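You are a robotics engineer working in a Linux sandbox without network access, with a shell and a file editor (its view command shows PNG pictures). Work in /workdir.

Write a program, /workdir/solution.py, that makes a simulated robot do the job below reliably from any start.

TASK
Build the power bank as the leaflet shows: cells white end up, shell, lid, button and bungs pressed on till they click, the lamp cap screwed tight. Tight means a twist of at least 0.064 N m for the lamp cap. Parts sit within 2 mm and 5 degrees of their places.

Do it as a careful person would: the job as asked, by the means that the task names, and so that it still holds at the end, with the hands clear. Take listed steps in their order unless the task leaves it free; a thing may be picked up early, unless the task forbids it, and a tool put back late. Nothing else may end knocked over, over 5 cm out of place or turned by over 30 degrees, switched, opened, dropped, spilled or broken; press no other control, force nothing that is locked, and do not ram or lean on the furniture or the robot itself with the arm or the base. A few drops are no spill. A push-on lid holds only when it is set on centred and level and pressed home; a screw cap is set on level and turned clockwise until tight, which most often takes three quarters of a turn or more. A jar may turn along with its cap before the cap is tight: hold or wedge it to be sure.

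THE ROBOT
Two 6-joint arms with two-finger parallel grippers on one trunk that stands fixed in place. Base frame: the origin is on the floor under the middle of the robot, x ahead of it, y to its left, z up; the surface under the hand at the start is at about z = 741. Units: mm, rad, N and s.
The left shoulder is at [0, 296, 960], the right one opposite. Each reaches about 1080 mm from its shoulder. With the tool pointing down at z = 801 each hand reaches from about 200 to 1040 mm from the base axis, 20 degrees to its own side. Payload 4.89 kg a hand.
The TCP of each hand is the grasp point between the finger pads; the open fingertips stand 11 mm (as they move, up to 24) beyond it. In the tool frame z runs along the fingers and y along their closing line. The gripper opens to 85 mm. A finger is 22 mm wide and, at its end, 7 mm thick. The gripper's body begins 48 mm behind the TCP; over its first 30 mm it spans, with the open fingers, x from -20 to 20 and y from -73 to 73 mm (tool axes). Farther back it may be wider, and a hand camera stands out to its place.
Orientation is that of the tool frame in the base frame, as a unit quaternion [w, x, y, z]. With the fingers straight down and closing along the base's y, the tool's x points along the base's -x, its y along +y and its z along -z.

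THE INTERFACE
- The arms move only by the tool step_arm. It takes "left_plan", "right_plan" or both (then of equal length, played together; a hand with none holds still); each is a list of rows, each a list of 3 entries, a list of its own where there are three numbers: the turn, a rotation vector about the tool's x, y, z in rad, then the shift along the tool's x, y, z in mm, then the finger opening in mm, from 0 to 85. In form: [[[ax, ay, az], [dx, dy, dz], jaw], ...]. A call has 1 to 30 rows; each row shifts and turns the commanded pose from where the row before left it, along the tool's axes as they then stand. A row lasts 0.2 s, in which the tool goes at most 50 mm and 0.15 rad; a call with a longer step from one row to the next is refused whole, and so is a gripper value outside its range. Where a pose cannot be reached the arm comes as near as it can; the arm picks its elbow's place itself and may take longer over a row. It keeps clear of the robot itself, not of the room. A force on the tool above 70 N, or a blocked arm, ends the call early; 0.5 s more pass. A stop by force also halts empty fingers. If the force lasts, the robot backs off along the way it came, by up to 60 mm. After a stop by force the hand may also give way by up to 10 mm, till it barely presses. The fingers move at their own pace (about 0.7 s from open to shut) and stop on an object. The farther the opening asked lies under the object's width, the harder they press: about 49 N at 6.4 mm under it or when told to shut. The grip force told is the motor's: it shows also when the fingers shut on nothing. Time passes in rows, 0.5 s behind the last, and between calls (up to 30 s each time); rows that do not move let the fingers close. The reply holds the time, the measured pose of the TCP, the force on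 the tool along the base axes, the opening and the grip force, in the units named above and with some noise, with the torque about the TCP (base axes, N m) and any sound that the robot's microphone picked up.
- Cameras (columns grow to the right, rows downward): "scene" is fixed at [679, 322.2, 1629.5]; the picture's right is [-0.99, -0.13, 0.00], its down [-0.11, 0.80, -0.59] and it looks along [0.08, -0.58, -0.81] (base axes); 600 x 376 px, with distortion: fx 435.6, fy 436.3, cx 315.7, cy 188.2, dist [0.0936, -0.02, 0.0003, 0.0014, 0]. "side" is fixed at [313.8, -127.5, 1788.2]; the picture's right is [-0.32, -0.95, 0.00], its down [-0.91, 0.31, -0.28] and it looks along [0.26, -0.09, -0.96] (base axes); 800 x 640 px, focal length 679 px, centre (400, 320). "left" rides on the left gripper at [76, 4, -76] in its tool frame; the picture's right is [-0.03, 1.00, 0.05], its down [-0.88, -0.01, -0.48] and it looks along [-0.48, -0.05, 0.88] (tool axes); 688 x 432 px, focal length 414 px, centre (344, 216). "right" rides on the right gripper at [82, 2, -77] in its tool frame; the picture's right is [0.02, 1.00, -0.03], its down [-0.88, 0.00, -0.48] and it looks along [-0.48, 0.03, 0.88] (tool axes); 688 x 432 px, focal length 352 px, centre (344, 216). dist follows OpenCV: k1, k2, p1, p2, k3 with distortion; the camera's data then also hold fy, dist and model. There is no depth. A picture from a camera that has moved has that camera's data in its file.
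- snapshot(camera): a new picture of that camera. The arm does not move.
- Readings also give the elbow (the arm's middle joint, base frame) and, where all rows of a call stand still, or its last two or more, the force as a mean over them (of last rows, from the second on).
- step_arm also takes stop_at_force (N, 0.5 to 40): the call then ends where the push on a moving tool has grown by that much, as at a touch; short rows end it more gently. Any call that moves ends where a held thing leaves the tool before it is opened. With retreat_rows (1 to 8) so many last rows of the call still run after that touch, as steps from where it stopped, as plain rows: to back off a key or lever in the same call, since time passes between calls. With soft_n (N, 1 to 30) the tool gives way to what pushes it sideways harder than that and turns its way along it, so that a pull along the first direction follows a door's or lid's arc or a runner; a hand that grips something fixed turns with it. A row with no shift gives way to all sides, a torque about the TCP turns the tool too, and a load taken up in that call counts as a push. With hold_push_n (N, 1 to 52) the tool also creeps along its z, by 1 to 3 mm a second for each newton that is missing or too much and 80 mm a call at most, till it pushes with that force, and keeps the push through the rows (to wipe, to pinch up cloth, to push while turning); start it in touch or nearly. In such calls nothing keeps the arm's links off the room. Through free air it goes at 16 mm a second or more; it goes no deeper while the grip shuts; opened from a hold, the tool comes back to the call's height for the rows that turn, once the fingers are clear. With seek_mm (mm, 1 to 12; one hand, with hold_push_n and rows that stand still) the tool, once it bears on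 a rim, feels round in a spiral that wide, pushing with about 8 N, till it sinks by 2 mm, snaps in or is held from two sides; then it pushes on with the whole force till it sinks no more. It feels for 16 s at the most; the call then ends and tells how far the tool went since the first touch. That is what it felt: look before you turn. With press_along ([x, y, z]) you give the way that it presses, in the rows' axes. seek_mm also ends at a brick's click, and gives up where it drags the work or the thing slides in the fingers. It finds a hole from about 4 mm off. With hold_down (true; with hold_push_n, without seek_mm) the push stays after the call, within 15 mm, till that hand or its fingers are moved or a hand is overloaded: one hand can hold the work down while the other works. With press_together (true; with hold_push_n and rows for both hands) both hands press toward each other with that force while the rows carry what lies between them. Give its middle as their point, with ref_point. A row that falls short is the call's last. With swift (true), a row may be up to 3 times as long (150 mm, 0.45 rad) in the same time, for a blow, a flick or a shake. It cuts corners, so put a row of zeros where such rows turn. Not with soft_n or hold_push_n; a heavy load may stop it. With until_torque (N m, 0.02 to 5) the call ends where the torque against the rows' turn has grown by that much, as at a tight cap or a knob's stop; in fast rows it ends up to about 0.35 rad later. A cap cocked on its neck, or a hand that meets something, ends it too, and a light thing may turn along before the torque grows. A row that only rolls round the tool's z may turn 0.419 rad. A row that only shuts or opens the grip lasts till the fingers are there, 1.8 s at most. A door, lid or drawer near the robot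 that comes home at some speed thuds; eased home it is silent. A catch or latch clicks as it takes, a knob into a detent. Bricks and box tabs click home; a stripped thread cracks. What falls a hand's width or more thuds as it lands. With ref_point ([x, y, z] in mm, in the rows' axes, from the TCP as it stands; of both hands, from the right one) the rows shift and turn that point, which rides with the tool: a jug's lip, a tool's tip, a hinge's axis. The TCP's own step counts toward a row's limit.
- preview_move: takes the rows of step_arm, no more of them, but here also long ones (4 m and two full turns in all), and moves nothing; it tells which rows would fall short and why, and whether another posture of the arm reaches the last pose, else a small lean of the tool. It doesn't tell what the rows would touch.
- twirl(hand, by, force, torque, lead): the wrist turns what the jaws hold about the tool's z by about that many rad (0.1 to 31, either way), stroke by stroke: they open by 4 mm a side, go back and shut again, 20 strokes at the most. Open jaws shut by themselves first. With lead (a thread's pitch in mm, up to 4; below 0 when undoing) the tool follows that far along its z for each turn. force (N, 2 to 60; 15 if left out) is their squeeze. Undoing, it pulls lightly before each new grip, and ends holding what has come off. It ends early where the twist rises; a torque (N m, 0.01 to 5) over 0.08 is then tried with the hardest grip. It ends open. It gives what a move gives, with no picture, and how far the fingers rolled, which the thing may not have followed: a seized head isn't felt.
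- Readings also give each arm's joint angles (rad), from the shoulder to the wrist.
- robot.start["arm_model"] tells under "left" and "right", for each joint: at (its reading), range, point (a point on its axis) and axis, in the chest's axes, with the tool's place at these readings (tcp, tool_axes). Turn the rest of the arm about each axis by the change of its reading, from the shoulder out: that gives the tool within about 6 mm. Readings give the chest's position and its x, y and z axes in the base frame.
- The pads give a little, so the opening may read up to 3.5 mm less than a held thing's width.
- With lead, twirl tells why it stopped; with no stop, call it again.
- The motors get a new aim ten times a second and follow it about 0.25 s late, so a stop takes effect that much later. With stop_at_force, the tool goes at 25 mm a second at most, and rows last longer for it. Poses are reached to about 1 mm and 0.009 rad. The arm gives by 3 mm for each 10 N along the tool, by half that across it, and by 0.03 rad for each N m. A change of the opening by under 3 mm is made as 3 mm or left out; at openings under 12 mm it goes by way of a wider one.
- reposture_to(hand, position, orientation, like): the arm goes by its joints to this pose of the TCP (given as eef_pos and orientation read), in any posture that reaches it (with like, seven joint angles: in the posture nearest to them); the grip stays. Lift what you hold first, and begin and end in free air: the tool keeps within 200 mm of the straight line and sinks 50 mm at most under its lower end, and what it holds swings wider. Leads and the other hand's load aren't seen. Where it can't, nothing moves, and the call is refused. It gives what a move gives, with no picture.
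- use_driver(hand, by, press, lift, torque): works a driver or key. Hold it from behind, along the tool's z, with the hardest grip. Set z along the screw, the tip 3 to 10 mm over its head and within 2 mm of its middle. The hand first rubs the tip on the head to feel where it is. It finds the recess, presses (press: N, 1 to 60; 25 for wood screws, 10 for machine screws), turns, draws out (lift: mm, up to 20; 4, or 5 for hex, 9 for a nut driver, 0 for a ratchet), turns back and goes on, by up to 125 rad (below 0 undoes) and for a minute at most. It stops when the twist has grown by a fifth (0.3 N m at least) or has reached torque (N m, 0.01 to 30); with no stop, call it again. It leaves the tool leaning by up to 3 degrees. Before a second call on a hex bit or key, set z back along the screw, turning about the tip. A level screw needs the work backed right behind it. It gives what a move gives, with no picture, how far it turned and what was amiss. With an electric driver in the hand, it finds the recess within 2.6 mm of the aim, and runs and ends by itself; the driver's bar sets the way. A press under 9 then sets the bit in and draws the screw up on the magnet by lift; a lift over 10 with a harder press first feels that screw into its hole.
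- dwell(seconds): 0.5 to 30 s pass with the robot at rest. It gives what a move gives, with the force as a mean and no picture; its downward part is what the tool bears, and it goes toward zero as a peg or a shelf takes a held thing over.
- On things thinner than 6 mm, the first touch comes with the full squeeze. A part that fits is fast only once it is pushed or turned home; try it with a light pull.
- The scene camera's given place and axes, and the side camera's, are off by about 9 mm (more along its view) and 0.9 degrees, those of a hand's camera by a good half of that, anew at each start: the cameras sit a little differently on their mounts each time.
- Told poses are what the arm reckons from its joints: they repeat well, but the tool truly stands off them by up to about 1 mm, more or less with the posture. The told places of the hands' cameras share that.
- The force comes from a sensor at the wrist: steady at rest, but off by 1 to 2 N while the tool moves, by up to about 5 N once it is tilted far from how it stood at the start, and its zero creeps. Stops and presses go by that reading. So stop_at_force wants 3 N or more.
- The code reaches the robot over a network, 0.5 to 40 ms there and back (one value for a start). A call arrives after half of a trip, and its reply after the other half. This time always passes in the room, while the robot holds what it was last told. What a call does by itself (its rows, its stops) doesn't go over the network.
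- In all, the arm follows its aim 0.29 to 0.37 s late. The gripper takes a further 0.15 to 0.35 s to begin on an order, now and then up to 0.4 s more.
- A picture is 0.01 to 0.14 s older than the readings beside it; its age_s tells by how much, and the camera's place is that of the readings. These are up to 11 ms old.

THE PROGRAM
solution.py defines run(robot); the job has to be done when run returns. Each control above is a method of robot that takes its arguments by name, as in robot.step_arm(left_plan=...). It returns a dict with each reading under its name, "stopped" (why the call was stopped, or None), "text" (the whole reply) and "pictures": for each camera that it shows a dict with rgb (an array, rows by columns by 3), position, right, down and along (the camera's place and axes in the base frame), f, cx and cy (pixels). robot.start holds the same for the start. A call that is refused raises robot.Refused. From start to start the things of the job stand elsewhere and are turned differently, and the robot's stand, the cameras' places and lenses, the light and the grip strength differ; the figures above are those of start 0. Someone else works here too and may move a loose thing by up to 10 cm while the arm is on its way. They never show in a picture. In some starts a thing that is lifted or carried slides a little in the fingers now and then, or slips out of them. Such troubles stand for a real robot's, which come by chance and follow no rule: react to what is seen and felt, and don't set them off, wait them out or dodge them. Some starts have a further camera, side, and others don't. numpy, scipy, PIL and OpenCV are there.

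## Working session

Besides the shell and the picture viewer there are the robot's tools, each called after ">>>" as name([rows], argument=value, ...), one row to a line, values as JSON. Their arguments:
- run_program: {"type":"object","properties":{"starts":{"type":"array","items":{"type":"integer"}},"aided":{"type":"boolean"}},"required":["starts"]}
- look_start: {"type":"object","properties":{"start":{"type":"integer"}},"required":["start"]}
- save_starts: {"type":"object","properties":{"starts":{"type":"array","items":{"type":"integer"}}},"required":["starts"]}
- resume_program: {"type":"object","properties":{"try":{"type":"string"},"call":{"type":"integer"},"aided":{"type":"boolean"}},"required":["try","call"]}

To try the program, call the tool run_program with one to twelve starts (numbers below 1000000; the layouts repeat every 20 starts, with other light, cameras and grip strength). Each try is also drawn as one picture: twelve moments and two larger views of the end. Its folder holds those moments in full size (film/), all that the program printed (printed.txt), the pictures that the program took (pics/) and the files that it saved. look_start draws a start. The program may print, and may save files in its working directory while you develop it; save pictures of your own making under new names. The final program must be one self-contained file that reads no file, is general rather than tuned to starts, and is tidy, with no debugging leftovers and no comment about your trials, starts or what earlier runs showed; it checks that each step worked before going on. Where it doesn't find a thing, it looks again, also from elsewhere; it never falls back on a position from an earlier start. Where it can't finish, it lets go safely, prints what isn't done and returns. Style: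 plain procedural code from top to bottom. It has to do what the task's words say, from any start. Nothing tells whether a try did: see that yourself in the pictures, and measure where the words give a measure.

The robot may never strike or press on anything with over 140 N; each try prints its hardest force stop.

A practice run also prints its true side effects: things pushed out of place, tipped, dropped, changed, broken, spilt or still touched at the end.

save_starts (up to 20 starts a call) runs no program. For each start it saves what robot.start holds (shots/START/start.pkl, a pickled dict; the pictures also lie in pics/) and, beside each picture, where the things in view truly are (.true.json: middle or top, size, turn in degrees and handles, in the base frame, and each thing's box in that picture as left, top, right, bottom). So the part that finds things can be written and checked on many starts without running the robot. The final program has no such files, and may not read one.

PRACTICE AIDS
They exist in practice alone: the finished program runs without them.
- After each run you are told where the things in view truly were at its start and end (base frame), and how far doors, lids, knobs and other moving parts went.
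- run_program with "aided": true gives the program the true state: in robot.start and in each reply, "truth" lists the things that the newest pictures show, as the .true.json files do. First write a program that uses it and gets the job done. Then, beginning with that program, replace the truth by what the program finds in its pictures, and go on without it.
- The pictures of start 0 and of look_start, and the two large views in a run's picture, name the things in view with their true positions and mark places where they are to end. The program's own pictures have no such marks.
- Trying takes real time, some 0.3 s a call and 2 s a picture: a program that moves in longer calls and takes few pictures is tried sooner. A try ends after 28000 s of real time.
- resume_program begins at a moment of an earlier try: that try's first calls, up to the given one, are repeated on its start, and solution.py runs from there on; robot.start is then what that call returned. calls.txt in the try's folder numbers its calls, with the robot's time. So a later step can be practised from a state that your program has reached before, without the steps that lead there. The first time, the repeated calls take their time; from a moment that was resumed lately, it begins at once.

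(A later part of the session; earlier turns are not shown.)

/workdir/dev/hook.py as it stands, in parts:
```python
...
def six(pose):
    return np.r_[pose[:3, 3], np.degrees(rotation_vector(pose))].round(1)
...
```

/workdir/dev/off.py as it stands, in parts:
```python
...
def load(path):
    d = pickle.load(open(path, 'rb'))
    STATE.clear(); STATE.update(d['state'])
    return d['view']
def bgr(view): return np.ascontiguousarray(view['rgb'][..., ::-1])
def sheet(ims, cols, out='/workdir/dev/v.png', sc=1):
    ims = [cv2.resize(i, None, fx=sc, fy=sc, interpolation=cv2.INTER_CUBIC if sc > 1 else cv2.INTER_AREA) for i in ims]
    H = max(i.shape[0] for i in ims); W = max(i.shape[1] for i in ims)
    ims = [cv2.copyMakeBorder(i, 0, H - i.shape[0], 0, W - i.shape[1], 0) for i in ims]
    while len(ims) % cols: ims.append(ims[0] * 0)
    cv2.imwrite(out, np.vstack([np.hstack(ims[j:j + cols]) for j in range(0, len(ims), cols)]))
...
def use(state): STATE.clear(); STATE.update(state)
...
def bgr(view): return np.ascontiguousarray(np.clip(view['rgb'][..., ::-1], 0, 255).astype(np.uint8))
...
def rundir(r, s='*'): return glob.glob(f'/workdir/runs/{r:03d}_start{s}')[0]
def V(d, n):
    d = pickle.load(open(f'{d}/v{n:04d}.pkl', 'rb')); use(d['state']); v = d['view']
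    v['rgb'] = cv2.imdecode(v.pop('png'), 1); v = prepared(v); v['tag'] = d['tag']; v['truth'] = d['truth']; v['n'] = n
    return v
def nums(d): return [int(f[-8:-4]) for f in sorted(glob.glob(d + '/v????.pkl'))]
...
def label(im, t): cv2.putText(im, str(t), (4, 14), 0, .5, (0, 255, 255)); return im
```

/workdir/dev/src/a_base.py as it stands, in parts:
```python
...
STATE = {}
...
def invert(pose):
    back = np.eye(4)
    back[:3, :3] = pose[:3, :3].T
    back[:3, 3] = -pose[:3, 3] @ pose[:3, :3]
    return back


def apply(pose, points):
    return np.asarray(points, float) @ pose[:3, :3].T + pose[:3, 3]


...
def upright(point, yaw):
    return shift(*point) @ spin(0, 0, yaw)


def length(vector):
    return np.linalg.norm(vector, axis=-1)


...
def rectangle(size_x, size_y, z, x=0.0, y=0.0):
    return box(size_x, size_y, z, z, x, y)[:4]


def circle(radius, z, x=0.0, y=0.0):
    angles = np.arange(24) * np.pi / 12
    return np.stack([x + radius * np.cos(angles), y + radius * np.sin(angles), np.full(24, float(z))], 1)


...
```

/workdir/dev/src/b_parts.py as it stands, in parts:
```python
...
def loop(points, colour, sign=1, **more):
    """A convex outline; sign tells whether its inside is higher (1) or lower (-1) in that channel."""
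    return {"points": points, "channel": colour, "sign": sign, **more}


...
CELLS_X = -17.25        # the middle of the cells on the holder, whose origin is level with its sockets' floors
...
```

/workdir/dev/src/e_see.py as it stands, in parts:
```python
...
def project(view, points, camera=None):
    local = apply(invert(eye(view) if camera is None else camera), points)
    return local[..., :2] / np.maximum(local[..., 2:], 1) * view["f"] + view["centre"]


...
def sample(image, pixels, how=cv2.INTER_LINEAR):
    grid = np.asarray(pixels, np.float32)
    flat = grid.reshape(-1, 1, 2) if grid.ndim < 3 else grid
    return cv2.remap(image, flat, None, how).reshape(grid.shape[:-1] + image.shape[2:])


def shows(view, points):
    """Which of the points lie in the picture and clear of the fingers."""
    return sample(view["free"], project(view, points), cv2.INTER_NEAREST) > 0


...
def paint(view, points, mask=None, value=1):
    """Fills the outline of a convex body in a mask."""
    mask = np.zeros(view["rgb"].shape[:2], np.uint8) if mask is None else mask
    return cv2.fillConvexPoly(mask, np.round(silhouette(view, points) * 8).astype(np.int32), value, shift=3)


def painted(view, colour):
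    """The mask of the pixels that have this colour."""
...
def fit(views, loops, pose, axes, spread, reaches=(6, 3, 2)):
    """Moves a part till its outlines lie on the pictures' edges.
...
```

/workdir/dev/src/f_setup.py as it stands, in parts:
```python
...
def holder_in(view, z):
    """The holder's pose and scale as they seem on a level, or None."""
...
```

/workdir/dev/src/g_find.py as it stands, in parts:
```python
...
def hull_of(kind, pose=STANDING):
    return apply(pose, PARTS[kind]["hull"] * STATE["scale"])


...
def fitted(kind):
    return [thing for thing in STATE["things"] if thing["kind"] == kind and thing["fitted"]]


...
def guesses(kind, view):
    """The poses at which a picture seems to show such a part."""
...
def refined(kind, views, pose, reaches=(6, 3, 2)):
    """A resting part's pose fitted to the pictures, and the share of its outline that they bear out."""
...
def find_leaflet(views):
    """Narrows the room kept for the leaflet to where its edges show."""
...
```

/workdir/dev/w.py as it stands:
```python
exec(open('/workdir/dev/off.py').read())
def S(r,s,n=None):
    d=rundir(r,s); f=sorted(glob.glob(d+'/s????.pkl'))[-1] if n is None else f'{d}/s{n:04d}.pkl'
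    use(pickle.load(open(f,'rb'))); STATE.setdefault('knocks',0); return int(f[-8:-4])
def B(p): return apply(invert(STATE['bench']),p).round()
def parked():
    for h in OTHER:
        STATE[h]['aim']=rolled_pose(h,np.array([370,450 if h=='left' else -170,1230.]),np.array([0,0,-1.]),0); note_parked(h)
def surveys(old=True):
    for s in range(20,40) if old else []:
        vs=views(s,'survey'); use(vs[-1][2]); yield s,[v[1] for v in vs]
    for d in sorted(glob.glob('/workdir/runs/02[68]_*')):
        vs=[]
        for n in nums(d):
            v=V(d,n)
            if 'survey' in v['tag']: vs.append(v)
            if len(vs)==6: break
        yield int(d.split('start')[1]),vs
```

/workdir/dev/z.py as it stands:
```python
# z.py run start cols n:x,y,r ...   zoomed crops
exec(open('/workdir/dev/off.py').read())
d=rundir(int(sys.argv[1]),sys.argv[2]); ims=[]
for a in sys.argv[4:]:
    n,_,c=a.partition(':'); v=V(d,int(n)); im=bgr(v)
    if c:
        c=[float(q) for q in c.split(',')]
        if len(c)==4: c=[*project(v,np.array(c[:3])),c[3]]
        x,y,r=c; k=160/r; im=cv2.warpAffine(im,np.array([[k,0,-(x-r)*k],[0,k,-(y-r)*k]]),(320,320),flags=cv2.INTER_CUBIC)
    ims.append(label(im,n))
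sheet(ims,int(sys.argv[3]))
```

View /workdir/dev/v.png

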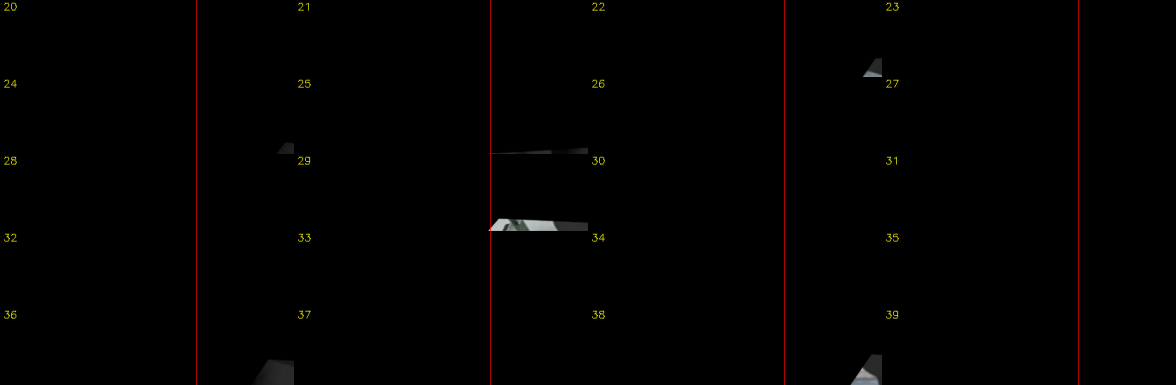

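```bash
cd /workdir/dev; python3 - <<'E'
exec(open('w.py').read())
ims=[]
for s,vs in surveys(False):
    find_leaflet(vs); L=STATE['leaflet']
    P=np.array([[[x,y,0] for x in np.arange(L[1][0]-330,L[1][0]+510,1.)] for y in np.arange(70,-50,-1.)])
    im=np.zeros(P.shape,np.uint8)
    for v in vs[3:0:-1]:
        m=shows(v,apply(L[0],P)); im[m]=sample(bgr(v),project(v,apply(L[0],P)))[m]
    cv2.rectangle(im,(330,-2),(330+int(2*L[2][0]),70),(0,0,255),2); ims.append(label(im,s))
sheet(ims,3,sc=.5)
E
```

```text
(no output)
```

View /workdir/dev/v.png

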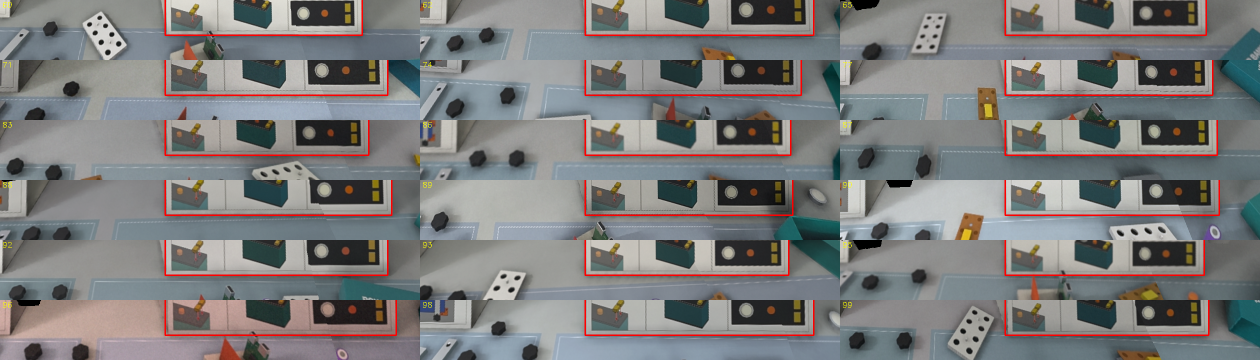

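```bash
cd /workdir/dev; python3 - <<'E'
exec(open('w.py').read())
d=rundir(28,93); ims=[]
for n in nums(d):
    v=V(d,n)
    if n<46:
        p=STATE['things'][0]['pose'] if 'things' in STATE else None
        f=holder_in(v,STATE['table']+12.3)
        print(n,v['tag'][8:17],f and (f[0][:3,3].round(),round(f[1],2)), p is not None and f and round(length(apply(f[0],[CELLS_X*f[1],0,0])-apply(p,[CELLS_X,0,0]))),end=' | ')
    elif v['hand']=='left' and 'calib' in v['tag']:
        x,y=project(v,np.array([800,222,787.])); r=70;k=1.5
        ims.append(label(cv2.warpAffine(bgr(v),np.array([[k,0,-(x-r)*k],[0,k,-(y-r)*k]]),(210,210)),n))
sheet(ims[:12],6)
vs=[V(d,n) for n in (52,54)]
for v in vs:
    print([(B(g[:3,3]),round(refined('lid',[v],g)[1],2)) for g in guesses('lid',v)], shows(v,hull_of('lid',upright([901,-337,750],np.radians(-101)))).mean(), painted(v,'black')[paint(v,hull_of('lid',upright([901,-337,750],np.radians(-101))))>0].mean())
E
```

```text
4 find_hold (array([781.,   4., 753.]), np.float64(1.11)) False | 6 calibrate (array([778.,  -9., 753.]), np.float64(1.15)) 11 | 8 calibrate (array([773.,   8., 753.]), np.float64(1.16)) 32 | 10 calibrate (array([783.,  -6., 753.]), np.float64(1.14)) 7 | 12 calibrate (array([778.,   3., 753.]), np.float64(1.15)) 4 | 14 calibrate (array([787., -22., 753.]), np.float64(1.13)) 63 | 16 calibrate (array([777.,   9., 753.]), np.float64(1.15)) 31 | 18 find_hold (array([779.,  17., 753.]), np.float64(1.04)) 22 | 20 calibrate (array([777.,  -8., 753.]), np.float64(1.16)) 15 | 22 calibrate (array([773.,  10., 753.]), np.float64(1.15)) 11 | 24 calibrate (array([783.,  -5., 753.]), np.float64(1.13)) 15 | 26 calibrate (array([776.,   4., 753.]), np.float64(1.15)) 25 | 28 calibrate (array([787., -21., 753.]), np.float64(1.11)) 41 | 30 calibrate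 (array([779.,   1., 753.]), np.float64(1.15)) 22 | 32 find_hold (array([782.,  -0., 753.]), np.float64(1.12)) 19 | 34 calibrate (array([778.,  -9., 752.]), np.float64(1.15)) 8 | 36 calibrate (array([773.,   8., 752.]), np.float64(1.16)) 27 | 38 calibrate (array([784.,  -6., 752.]), np.float64(1.14)) 3 | 40 calibrate (array([778.,   3., 752.]), np.float64(1.16)) 8 | 42 calibrate (array([787., -22., 752.]), np.float64(1.13)) 59 | 44 calibrate (array([780.,  -1., 752.]), np.float64(1.15)) 3 | [(array([120., 249.,   0.]), np.float64(0.25)), (array([120., 249.,   0.]), np.float64(0.28)), (array([2., 2., 0.]), np.float64(0.62)), (array([2., 2., 0.]), np.float64(0.63))] 0.75 0.9356328616352201
[(array([-3.,  2.,  0.]), np.float64(0.42)), (array([-3.,  2.,  0.]), np.float64(0.72))] 0.75 0.581136055446738
```

View /workdir/dev/v.png

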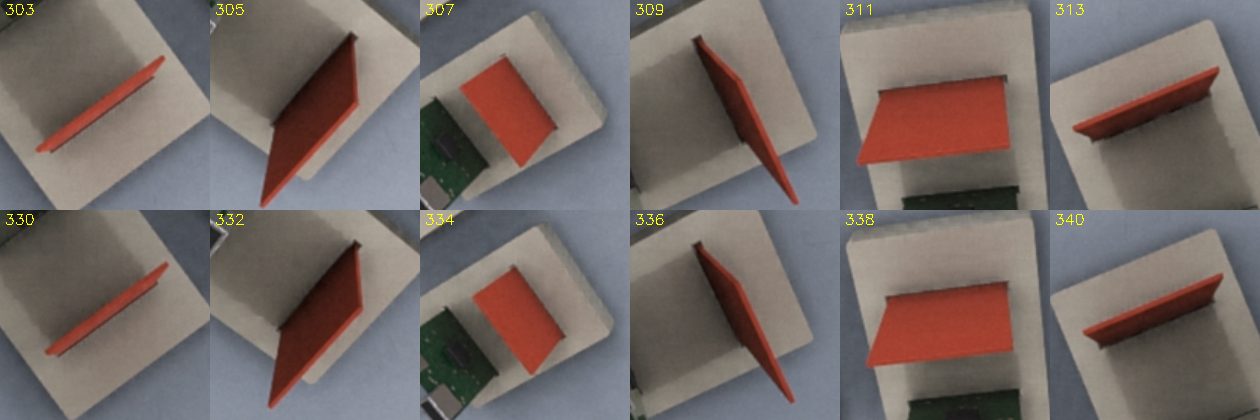

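```bash
cd /workdir/dev; cat > st.py <<'E'
import glob,re,sys,collections
R=collections.defaultdict(list); LL=collections.defaultdict(list); PK=collections.defaultdict(list)
for d in sorted(sum([glob.glob(f'/workdir/runs/{int(a):03d}_*') for a in sys.argv[1:]],[])):
    k=None
    for l in open(d+'/notes.txt'):
        w=l.split()
        if len(w)>3 and w[2] in('left','right') and 'cost' in l: k=w[1]; pr=[];dn=[]; snd=''
        elif w[1]=='last': LL[k].append(float(w[4]))
        elif w[1]=='down': dn.append(float(w[4]))
        elif w[1]=='press': pr.append(w[2]); snd=l[l.rindex('['):].strip()
        elif w[1]=='in' and len(w)==3:
            PK[k].append(len(dn))
            if k!='cell': R[k].append('%.1f'%dn[-1]+('>%s>%.1f'%(pr[-1],float(w[2])) if pr else '')+('' if snd in("['snap']",'') else snd))
for k in PK: print(k,'pecks',dict(collections.Counter(PK[k])),'last',sorted(LL[k])[:4],' '.join(R[k]))
E
python3 st.py 28; grep -h "heard: [a-z, ]*\(pop\|crack\)" ../runs/028*/log.txt | cut -c1-60
```

```text
cell pecks {1: 90} last [0.52, 0.54, 0.55, 0.55] 
divider pecks {2: 2, 3: 1, 1: 7} last [0.49, 0.51, 0.57, 0.59] 0.4 -1.3 -0.9 0.7 -1.0 -1.4 -1.4 -0.6 -1.1 -0.6
board pecks {1: 7, 3: 2, 2: 1} last [0.81, 0.93, 1.0, 1.0] 0.2 -1.2 -0.4 1.4 -0.8 -1.9 -1.8 0.3 -1.2 0.1
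spacer pecks {1: 10} last [0.0, 0.46, 0.5, 0.5] 0.1 -1.2 -0.5 -0.1 -0.6 -0.6 -0.9 -1.1 -0.3 -0.2
plate pecks {2: 1, 1: 9} last [0.75, 0.79, 0.91, 0.91] 2.0 -0.5 0.5 -0.5 -0.3 -1.5 -1.0 -1.6 -0.7 -0.2
shell pecks {1: 8, 2: 1} last [0.28, 0.46, 0.5, 0.5] 0.3>30>-1.6 0.3>30>-1.2 0.3>40>-1.8 0.8>30>-0.6 0.7>22>-0.3 -1.2>30>-2.6 0.3>40>-1.2 -0.4>22>-6.0 0.2>40>-1.3
lid pecks {4: 1, 2: 1, 1: 6, 3: 1} last [0.72, 0.73, 0.79, 0.81] 1.1>22>-0.2 0.1>22>-1.1 1.0>30>-0.4 1.6>22>0.1 0.7>30>-0.3 2.8>15>-0.1 3.3>22>-1.0 0.4>22>-0.8 0.7>30>-0.6
button pecks {1: 8, 2: 1} last [0.8, 0.87, 0.97, 0.97] 0.8>30>-0.6 0.7>22>-0.3 1.6>15>0.1 1.7>30>0.5 0.8>30>-0.4 1.0>22>0.1 0.9>30>-0.3 0.6>30>-0.7 1.0>30>-0.8
cap pecks {1: 8} last [0.54, 0.62, 0.73, 0.73] -0.7 -1.5 -0.7 -0.9 -0.8 0.4 -0.9 -0.4
bung pecks {1: 12, 5: 1} last [0.83, 0.86, 0.87, 0.88] 3.0>30>-1.0 0.3>30>-1.3 1.3>30>-0.5 3.5>40>-1.3['snap', 'pop'] 3.8>30>-0.2 5.5>40>0.8 5.4>30>-0.1 4.6>30>-0.5 4.5>30>1.7['snap', 'snap'] 2.7>30>1.6['snap', 'pop'] 5.2>50>-3.1 5.3>40>-0.7 4.8>30>-0.4
638 step_ r {'hold_push_n': 40, 'press_along': [0.0043700611
546 twirl r {'hand': 'right', 'by': 15.0, 'force': 25, 'torq
634 step_ r {'hold_push_n': 30, 'press_along': [0.0158917727
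```

```bash
cd /workdir/runs; for f in $(grep -l "snap.*pop\|snap, snap\|'hold_push_n': 50" 028*/log.txt); do echo $f; grep -B4 -A2 "snap.*pop\|snap, snap\|'hold_push_n': 50" $f | sed "s/, 'press_along': \[[^]]*\]//; s/step_ //; s/stopped in row.*//" | cut -c1-330; grep "SEEN bung" ${f/log/notes}; done
```

```text
028_start87/log.txt
634 r {'stop_at_force': 4} 1171.8 [602.6, -435.0, 859.5] F [-0.9, 1.0, 0.9] M [-0.02, -0.14, 0.0] o 11.2 49.6 
635 r {'hold_push_n': 15} 1173.6 [603.2, -435.0, 857.0] F [-2.4, 0.2, 14.3] M [-0.02, -0.14, -0.02] o 11.2 49.9 
636 r {'hold_push_n': 22, 'seek_mm': 2.5} 1190.5 [603.6, -434.1, 857.3] F [-4.1, -1.5, 7.7] M [-0.06, -0.09, 0.01] o 11.2 50.0 the right tool went since the first touch: [0.5, 1.0, 0.2]
637 r {'hold_push_n': 30} 1192.3 [604.1, -434.4, 856.8] F [-8.0, -1.5, 30.8] M [-0.14, 0.01, 0.02] o 11.2 50.1 
638 r {'hold_push_n': 40} 1194.2 [605.3, -434.4, 855.1] F [-8.0, -1.5, 39.4] M [-0.09, -0.02, 0.01] o 11.2 49.6 heard: snap, pop
639 r  1196.3 [605.5, -435.4, 856.8] F [-1.4, 0.5, -0.2] M [-0.1, -0.16, -0.02] o 22.8 0.1 
640 r  1197.9 [603.9, -432.9, 883.9] F [-1.1, 0.4, 0.0] M [-0.05, -0.14, -0.02] o 22.8 0.0 
582 SEEN bung 1.0 [-0.1 -0.   0.8  0.   0.   0.5]
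645 SEEN bung 0.98 [-1.   0.3  2.7  0.   0.   0.2]
028_start92/log.txt
602 r  997.6 [707.6, -66.1, 862.9] F [0.2, 1.1, 0.7] M [-0.17, 0.05, 0.0] o 11.2 59.6 
603 r {'stop_at_force': 4} 999.3 [707.8, -66.2, 860.7] F [0.0, 0.4, 2.0] M [-0.09, 0.05, 0.01] o 11.2 60.0 
604 r {'hold_push_n': 15} 1001.1 [708.7, -66.5, 859.3] F [-0.3, -1.1, 15.0] M [-0.14, 0.06, 0.01] o 11.2 59.4 
605 r {'hold_push_n': 22, 'seek_mm': 2.5} 1017.9 [710.0, -65.1, 860.4] F [-4.2, -2.6, 10.1] M [-0.21, 0.19, 0.03] o 11.2 60.0 the right tool went since the first touch: [1.2, 1.5, 1.0]
606 r {'hold_push_n': 30} 1019.7 [709.5, -65.3, 858.0] F [-9.3, -7.7, 28.7] M [-0.4, 0.35, 0.04] o 11.2 59.4 heard: snap, snap
607 r  1021.7 [709.4, -65.5, 858.1] F [0.0, 0.8, 0.8] M [-0.14, 0.02, 0.01] o 23.1 0.0 
608 r  1023.3 [710.8, -63.6, 890.4] F [0.0, 0.7, 0.7] M [-0.11, 0.03, -0.01] o 23.1 0.0 
--
630 r  1056.0 [730.7, -61.8, 863.9] F [0.1, 0.5, 0.8] M [-0.09, 0.04, 0.01] o 11.6 59.9 
631 r {'stop_at_force': 4} 1057.7 [730.7, -61.6, 859.7] F [0.4, 0.8, 1.7] M [-0.12, 0.06, 0.0] o 11.6 59.4 
632 r {'hold_push_n': 15} 1059.5 [731.5, -61.2, 859.5] F [-0.2, -0.4, 16.0] M [-0.15, 0.06, 0.0] o 11.6 59.3 
633 r {'hold_push_n': 22, 'seek_mm': 2.5} 1076.3 [731.6, -66.4, 860.0] F [0.0, 7.2, 8.6] M [0.06, 0.07, -0.03] o 11.6 60.0 the right tool went since the first touch: [-0.1, -5.4, 0.6]
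634 r {'hold_push_n': 30} 1078.1 [732.3, -67.1, 858.6] F [-2.4, 4.5, 27.9] M [-0.02, 0.32, -0.01] o 11.6 59.8 heard: snap, pop
635 r  1080.3 [732.4, -67.5, 859.2] F [0.1, 0.9, 0.8] M [-0.15, 0.04, 0.0] o 23.1 0.0 
636 r  1082.1 [730.8, -69.4, 888.9] F [0.1, 0.9, 0.5] M [-0.14, 0.04, 0.01] o 23.1 0.0 
613 SEEN bung 0.88 [-0.5 -0.1  2.4  0.   0.  -0.6]
641 SEEN bung 0.96 [ 0.6 -0.7  3.5  0.   0.  -0.5]
028_start93/log.txt
766 r {'hold_push_n': 15} 1379.5 [780.0, -66.0, 886.6] F [-2.2, -0.8, 14.8] M [-0.12, 0.14, -0.01] o 12.8 56.9 
767 r {'hold_push_n': 22, 'seek_mm': 2.5} 1396.5 [779.2, -65.9, 886.6] F [1.4, -4.3, 8.8] M [-0.18, 0.13, -0.03] o 12.8 56.9 the right tool went since the first touch: [-0.7, 0.1, 0.2]
768 r {'hold_push_n': 30} 1398.4 [779.3, -65.6, 886.2] F [-3.5, -3.4, 29.3] M [-0.26, 0.1, -0.04] o 12.8 56.5 
769 r {'hold_push_n': 40} 1400.3 [779.0, -65.5, 885.1] F [-4.0, -4.7, 38.2] M [-0.24, 0.06, 0.0] o 12.8 56.5 
770 r {'hold_push_n': 50} 1402.2 [779.4, -65.5, 879.2] F [-3.8, -6.1, 48.1] M [-0.14, 0.5, -0.02] o 12.8 56.9 heard: snap
771 r  1404.3 [779.5, -65.4, 879.5] F [1.1, 0.7, 0.2] M [-0.1, 0.13, -0.01] o 24.4 0.0 
772 r  1406.0 [777.5, -64.2, 897.6] F [0.6, 0.9, -0.4] M [-0.11, 0.07, -0.03] o 24.4 0.0 
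777 SEEN bung 0.98 [-0.5 -0.4  1.5  0.   0.  -0.1]
```

```bash
cd /workdir/dev; python3 - <<'E'
exec(open('w.py').read())
for d in sorted(glob.glob('/workdir/runs/02[3-8]_*')):
    seen=set()
    for n in nums(d)[-16:]:
        D=pickle.load(open(f'{d}/v{n:04d}.pkl','rb')); use(D['state'])
        for t in D['truth'] or []:
            if 'bung' in t['name']:
                H=STATE['things'][0]['pose']; p=apply(invert(H),t['centre'])/STATE['scale']
                if p[2]>60 and tuple(t['centre']) not in seen: seen.add(tuple(t['centre'])); print(d[-11:],n,t['name'],p.round(1),t.get('tilt'),t['foot_top_z'],[u['foot_top_z'] for u in D['truth'] if u['name']=='case lid'])
names=set()
for d in sorted(glob.glob('/workdir/runs/028_*')):
    for n in nums(d)[::3]:
        names|={t['name'] for t in pickle.load(open(f'{d}/v{n:04d}.pkl','rb'))['truth'] or []}
print(names)
d=rundir(28,87); print(nums(d)[-14:])
E
python3 z.py 28 87 4 580:593,-433,835,45 582:593,-433,835,70 643:593,-433,835,45 645:593,-433,835,70
```

```text
{'case shell', 'purple cell', 'charging board', 'fibre divider', 'case lid', 'contact plate', 'button cap', 'lamp cap', 'cell spacer'}
[563, 580, 582, 584, 587, 590, 601, 606, 615, 617, 621, 625, 643, 645]
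```

View /workdir/dev/v.png

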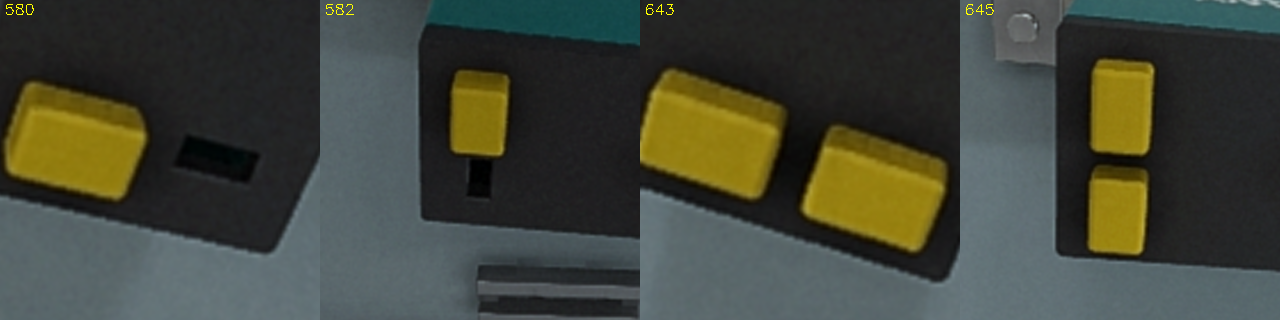

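```bash
cd /workdir/dev; python3 - <<'E'
exec(open('w.py').read())
import re
for d in sorted(glob.glob('/workdir/runs/028_*')):
    T=open(d+'/notes.txt').read(); m=re.search(r'(\d+) SEEN lid',T)
    if not m: continue
    n=int(m[1]); vs=[V(d,k) for k in (n-2,n)]
    S(28,d[-2:]); L=fitted('lid')[0]['pose']; out=[]
    for y in (-12,12):
        p,sh,sz,_=fit(vs,[loop(rectangle(6.5,14,11.5,56,y),'grey',-1,round=1)],L,L,[2,2,0],(3,2,2)); out.append((six(invert(L)@p)[:2],round(sh,1)))
    p,sh,sz,_=fit(vs,[loop(circle(2.5,17,5),'grey',1)],L,L,[2,2,0],(3,2,2))
    print(d[-2:],*[f'{a}{b}' for a,b in out],'stem',six(invert(L)@p)[:2],round(sh,1))
    logs={int(l.split()[0]):l for l in open(d+'/log.txt')}
    on=False;i=0
    for l in T.split('\n'):
        w=l.split()
        if ' bung right' in l: on=True
        if 'SEEN bung' in l: i+=1; print()
        if on and w and w[1] in('down','press') and d[-2:]!='83':
            g=logs[int(w[0])]; P,F=[np.array(eval(x)) for x in re.search(r'(\[[^\]]*\]) F (\[[^\]]*\])',g).groups()]
            q=apply(invert(L),P)/STATE['scale']-[56,(-12,12)[i],0]
            print('  ',w[1][0]+w[2],'%.1f,%.1f,%.1f'%tuple(q),'F%d,%d'%tuple((F@L[:3,:3])[:2]),end='')
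E
```

```text
83 [-0.1 -0.6]0.5 [-0.1  0.1]0.5 stem [-0.5 -0.6] 0.7
86 [-0.5 -0.3]0.4 [-0.4  0.1]0.5 stem [-0.9 -0.7] 0.6
   d0 -0.5,0.1,43.1 F0,0   p15 -0.1,0.8,40.6 F0,-2   p22 0.3,0.3,40.7 F0,-1   p30 -0.0,0.9,39.2 F1,-3
   d0 -0.4,0.3,39.8 F0,0   p15 -0.1,1.1,39.5 F0,0   p22 0.2,-0.1,39.8 F-2,0   p30 0.2,0.6,38.2 F-1,-2
87 [-0.5  0.5]0.6 [-0.5  0. ]0.6 stem [-0.4 -0.2] 0.8
   d0 0.0,-2.2,44.0 F-1,-1   p15 -0.2,-2.2,43.6 F0,-1   p22 -1.7,-2.6,44.1 F5,-2   p30 -1.1,-2.1,42.2 F8,-4
   d0 0.2,-0.7,43.7 F0,-1   p15 0.1,-0.1,41.0 F0,-2   p22 -0.9,0.2,41.3 F1,-3   p30 -0.6,0.8,40.8 F2,-7   p40 -0.8,2.1,38.9 F2,-7
89 [-0.1  0.6]0.6 [-0.6  0.3]0.6 stem [-0.4 -0.6] 0.6
   d0 -0.2,0.2,42.5 F-1,0   p15 -0.4,1.0,40.0 F0,-2   p22 -0.6,-0.3,39.7 F0,1   p30 -0.4,-0.4,38.5 F1,0
   d0 0.1,0.3,44.4 F0,0   p15 -0.2,0.4,41.3 F0,-2   p22 0.0,-0.8,41.3 F1,0   p30 -0.4,0.2,41.0 F1,-3   p40 -0.4,0.0,39.7 F2,-4
90 [-0.8 -0. ]0.7 [-0.4  0.2]0.5 stem [-1.1 -0.4] 0.6
   d0 -0.3,-0.1,44.0 F0,0   p15 -0.0,0.2,42.3 F0,-1   p22 -0.9,0.3,42.1 F1,-3   p30 -0.9,1.0,38.5 F3,-4
   d0 -0.3,0.7,42.4 F0,0   p15 -0.0,0.8,40.1 F0,0   p22 0.3,-0.2,39.9 F0,1   p30 -0.2,0.4,37.3 F1,-2
92 [-0.9  0.1]0.6 [-0.8  0.3]0.5 stem [-0.7 -0.3] 0.6
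   d0 -0.1,0.1,45.6 F0,0   d0 -0.2,0.4,46.4 F0,0   d0 -0.7,0.8,46.6 F0,0   d0 0.8,0.3,46.4 F-1,0   d1 -0.1,-1.0,44.1 F0,0   p15 0.4,-0.2,42.6 F1,0   p22 -0.8,1.5,43.8 F1,-4   p30 -0.7,0.9,41.2 F5,-10
   d0 -0.1,-0.5,43.0 F0,0   p15 -0.3,0.5,42.8 F0,0   p22 5.1,-0.5,43.3 F-7,1   p30 5.9,0.0,41.9 F-4,-1
93 [-0.4  0. ]0.6 [-0.5  0.2]0.7 stem [-0.7 -0.6] 0.7
   d0 0.2,0.2,42.1 F0,1   p15 0.4,0.4,40.6 F0,-2   p22 0.1,-0.3,40.6 F4,0   p30 -0.1,-0.1,40.2 F2,-4   p40 -0.3,-0.4,39.2 F3,-4   p50 -0.2,-0.0,33.7 F5,-5
95 [-0.4 -0.3]0.5 [-0.4 -0.1]0.4 stem [-1.  -0.4] 0.6
   d0 0.1,-0.1,43.5 F0,0   p15 -0.0,0.5,41.7 F1,-2   p22 1.3,-5.3,42.4 F-3,2   p30 1.2,-3.9,41.3 F-3,4   p40 1.4,-2.9,37.5 F-3,6
   d0 0.5,-0.3,42.5 F0,0   p15 0.6,-0.1,41.7 F1,0   p22 0.5,-1.6,40.8 F3,3   p30 0.6,-1.5,37.3 F3,0
98 [-0.1 -0.2]0.7 [-0.1 -0.3]0.7 stem [-0.3 -0.2] 0.5
```

```bash
cd /workdir/dev; python3 - <<'E'
exec(open('w.py').read())
import re
for d in sorted(glob.glob('/workdir/runs/02[568]_*')):
    T=open(d+'/notes.txt').read(); m=re.search(r'(\d+) SEEN board',T)
    if not m: continue
    out={'charging board':[],'fibre divider':[]}
    for n in nums(d):
        if n>=int(m[1])-2:
            D=pickle.load(open(f'{d}/v{n:04d}.pkl','rb')); use(D['state'])
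            for t in D['truth'] or []:
                if t['name'] in out:
                    H=STATE['things'][0]['pose']; x=apply(invert(H),t['centre'])[0]-(56 if 'board' in t['name'] else 38)*STATE['scale']
                    e='%s/%.1f'%(t.get('tilt'),x)
                    if not out[t['name']] or out[t['name']][-1].split('@')[0]!=e: out[t['name']].append(e+'@%d'%(n-int(m[1])))
    print(d[-2:],'%.2f'%STATE['scale'],'B',*out['charging board'],'D',*out['fibre divider'])
E
```

```text
44 1.02 B D
54 0.99 B D
57 0.93 B D
62 0.98 B D
71 1.05 B D
74 0.99 B D
77 0.93 B D
83 0.96 B 1/0.1@-2 4/3.1@156 4/3.0@219 4/2.1@251 4/3.1@313 4/2.1@345 D 1/0.3@-2 0/1.3@156 2/0.3@219 0/0.3@251 4/-0.7@287 0/0.3@313 4/-0.7@345
86 0.96 B 1/1.2@-2 4/3.2@110 4/3.4@137 4/2.2@162 0/0.3@188 4/3.2@247 D 0/0.1@-2 2/0.1@110 3/-1.0@162 0/0.1@188 4/3.1@247
87 0.93 B 4/-1.5@-2 4/-2.5@157 4/-1.5@227 4/-2.5@265 D 2/1.0@-2 4/2.0@125 4/1.0@157 4/2.0@227 4/1.0@265
89 1.00 B 1/-1.2@-2 4/-2.2@90 4/1.8@194 4/2.8@226 4/1.8@283 D 0/0.8@-2 3/-1.2@90 4/-1.2@125 4/-2.2@163 1/0.7@194 2/0.7@226
90 1.02 B 4/-2.2@-2 4/-1.1@136 4/-2.2@200 4/2.9@258 4/1.8@286 4/1.9@312 D 0/0.1@-2 4/-0.8@136 4/-1.9@200 4/2.2@258 4/1.1@286 3/1.2@312
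92 0.95 B 2/1.6@-2 2/1.8@59 4/1.8@153 4/2.8@214 2/0.6@244 4/1.8@305 4/-1.3@333 D 0/0.5@-2 4/-1.5@153 4/-2.6@184 4/-1.5@214 0/-0.5@244 3/-0.7@333
93 1.08 B 1/-0.5@-2 4/2.4@164 4/2.6@254 D 0/-0.7@-2 4/2.4@164 4/1.5@254 4/2.7@280 4/1.5@311
95 1.02 B 4/-2.4@-2 4/-1.6@167 4/-1.4@181 4/-2.4@217 4/2.7@273 4/3.5@300 4/2.5@324 D 0/-0.5@-2 0/0.3@167 4/2.7@181 4/1.5@217 0/-0.5@273 3/2.5@300
98 1.02 B 4/-1.7@-2 4/-1.9@152 D 2/1.4@-2 3/1.4@152 3/2.4@217
99 1.05 B 4/-2.3@-2 D 4/-1.2@-2
```

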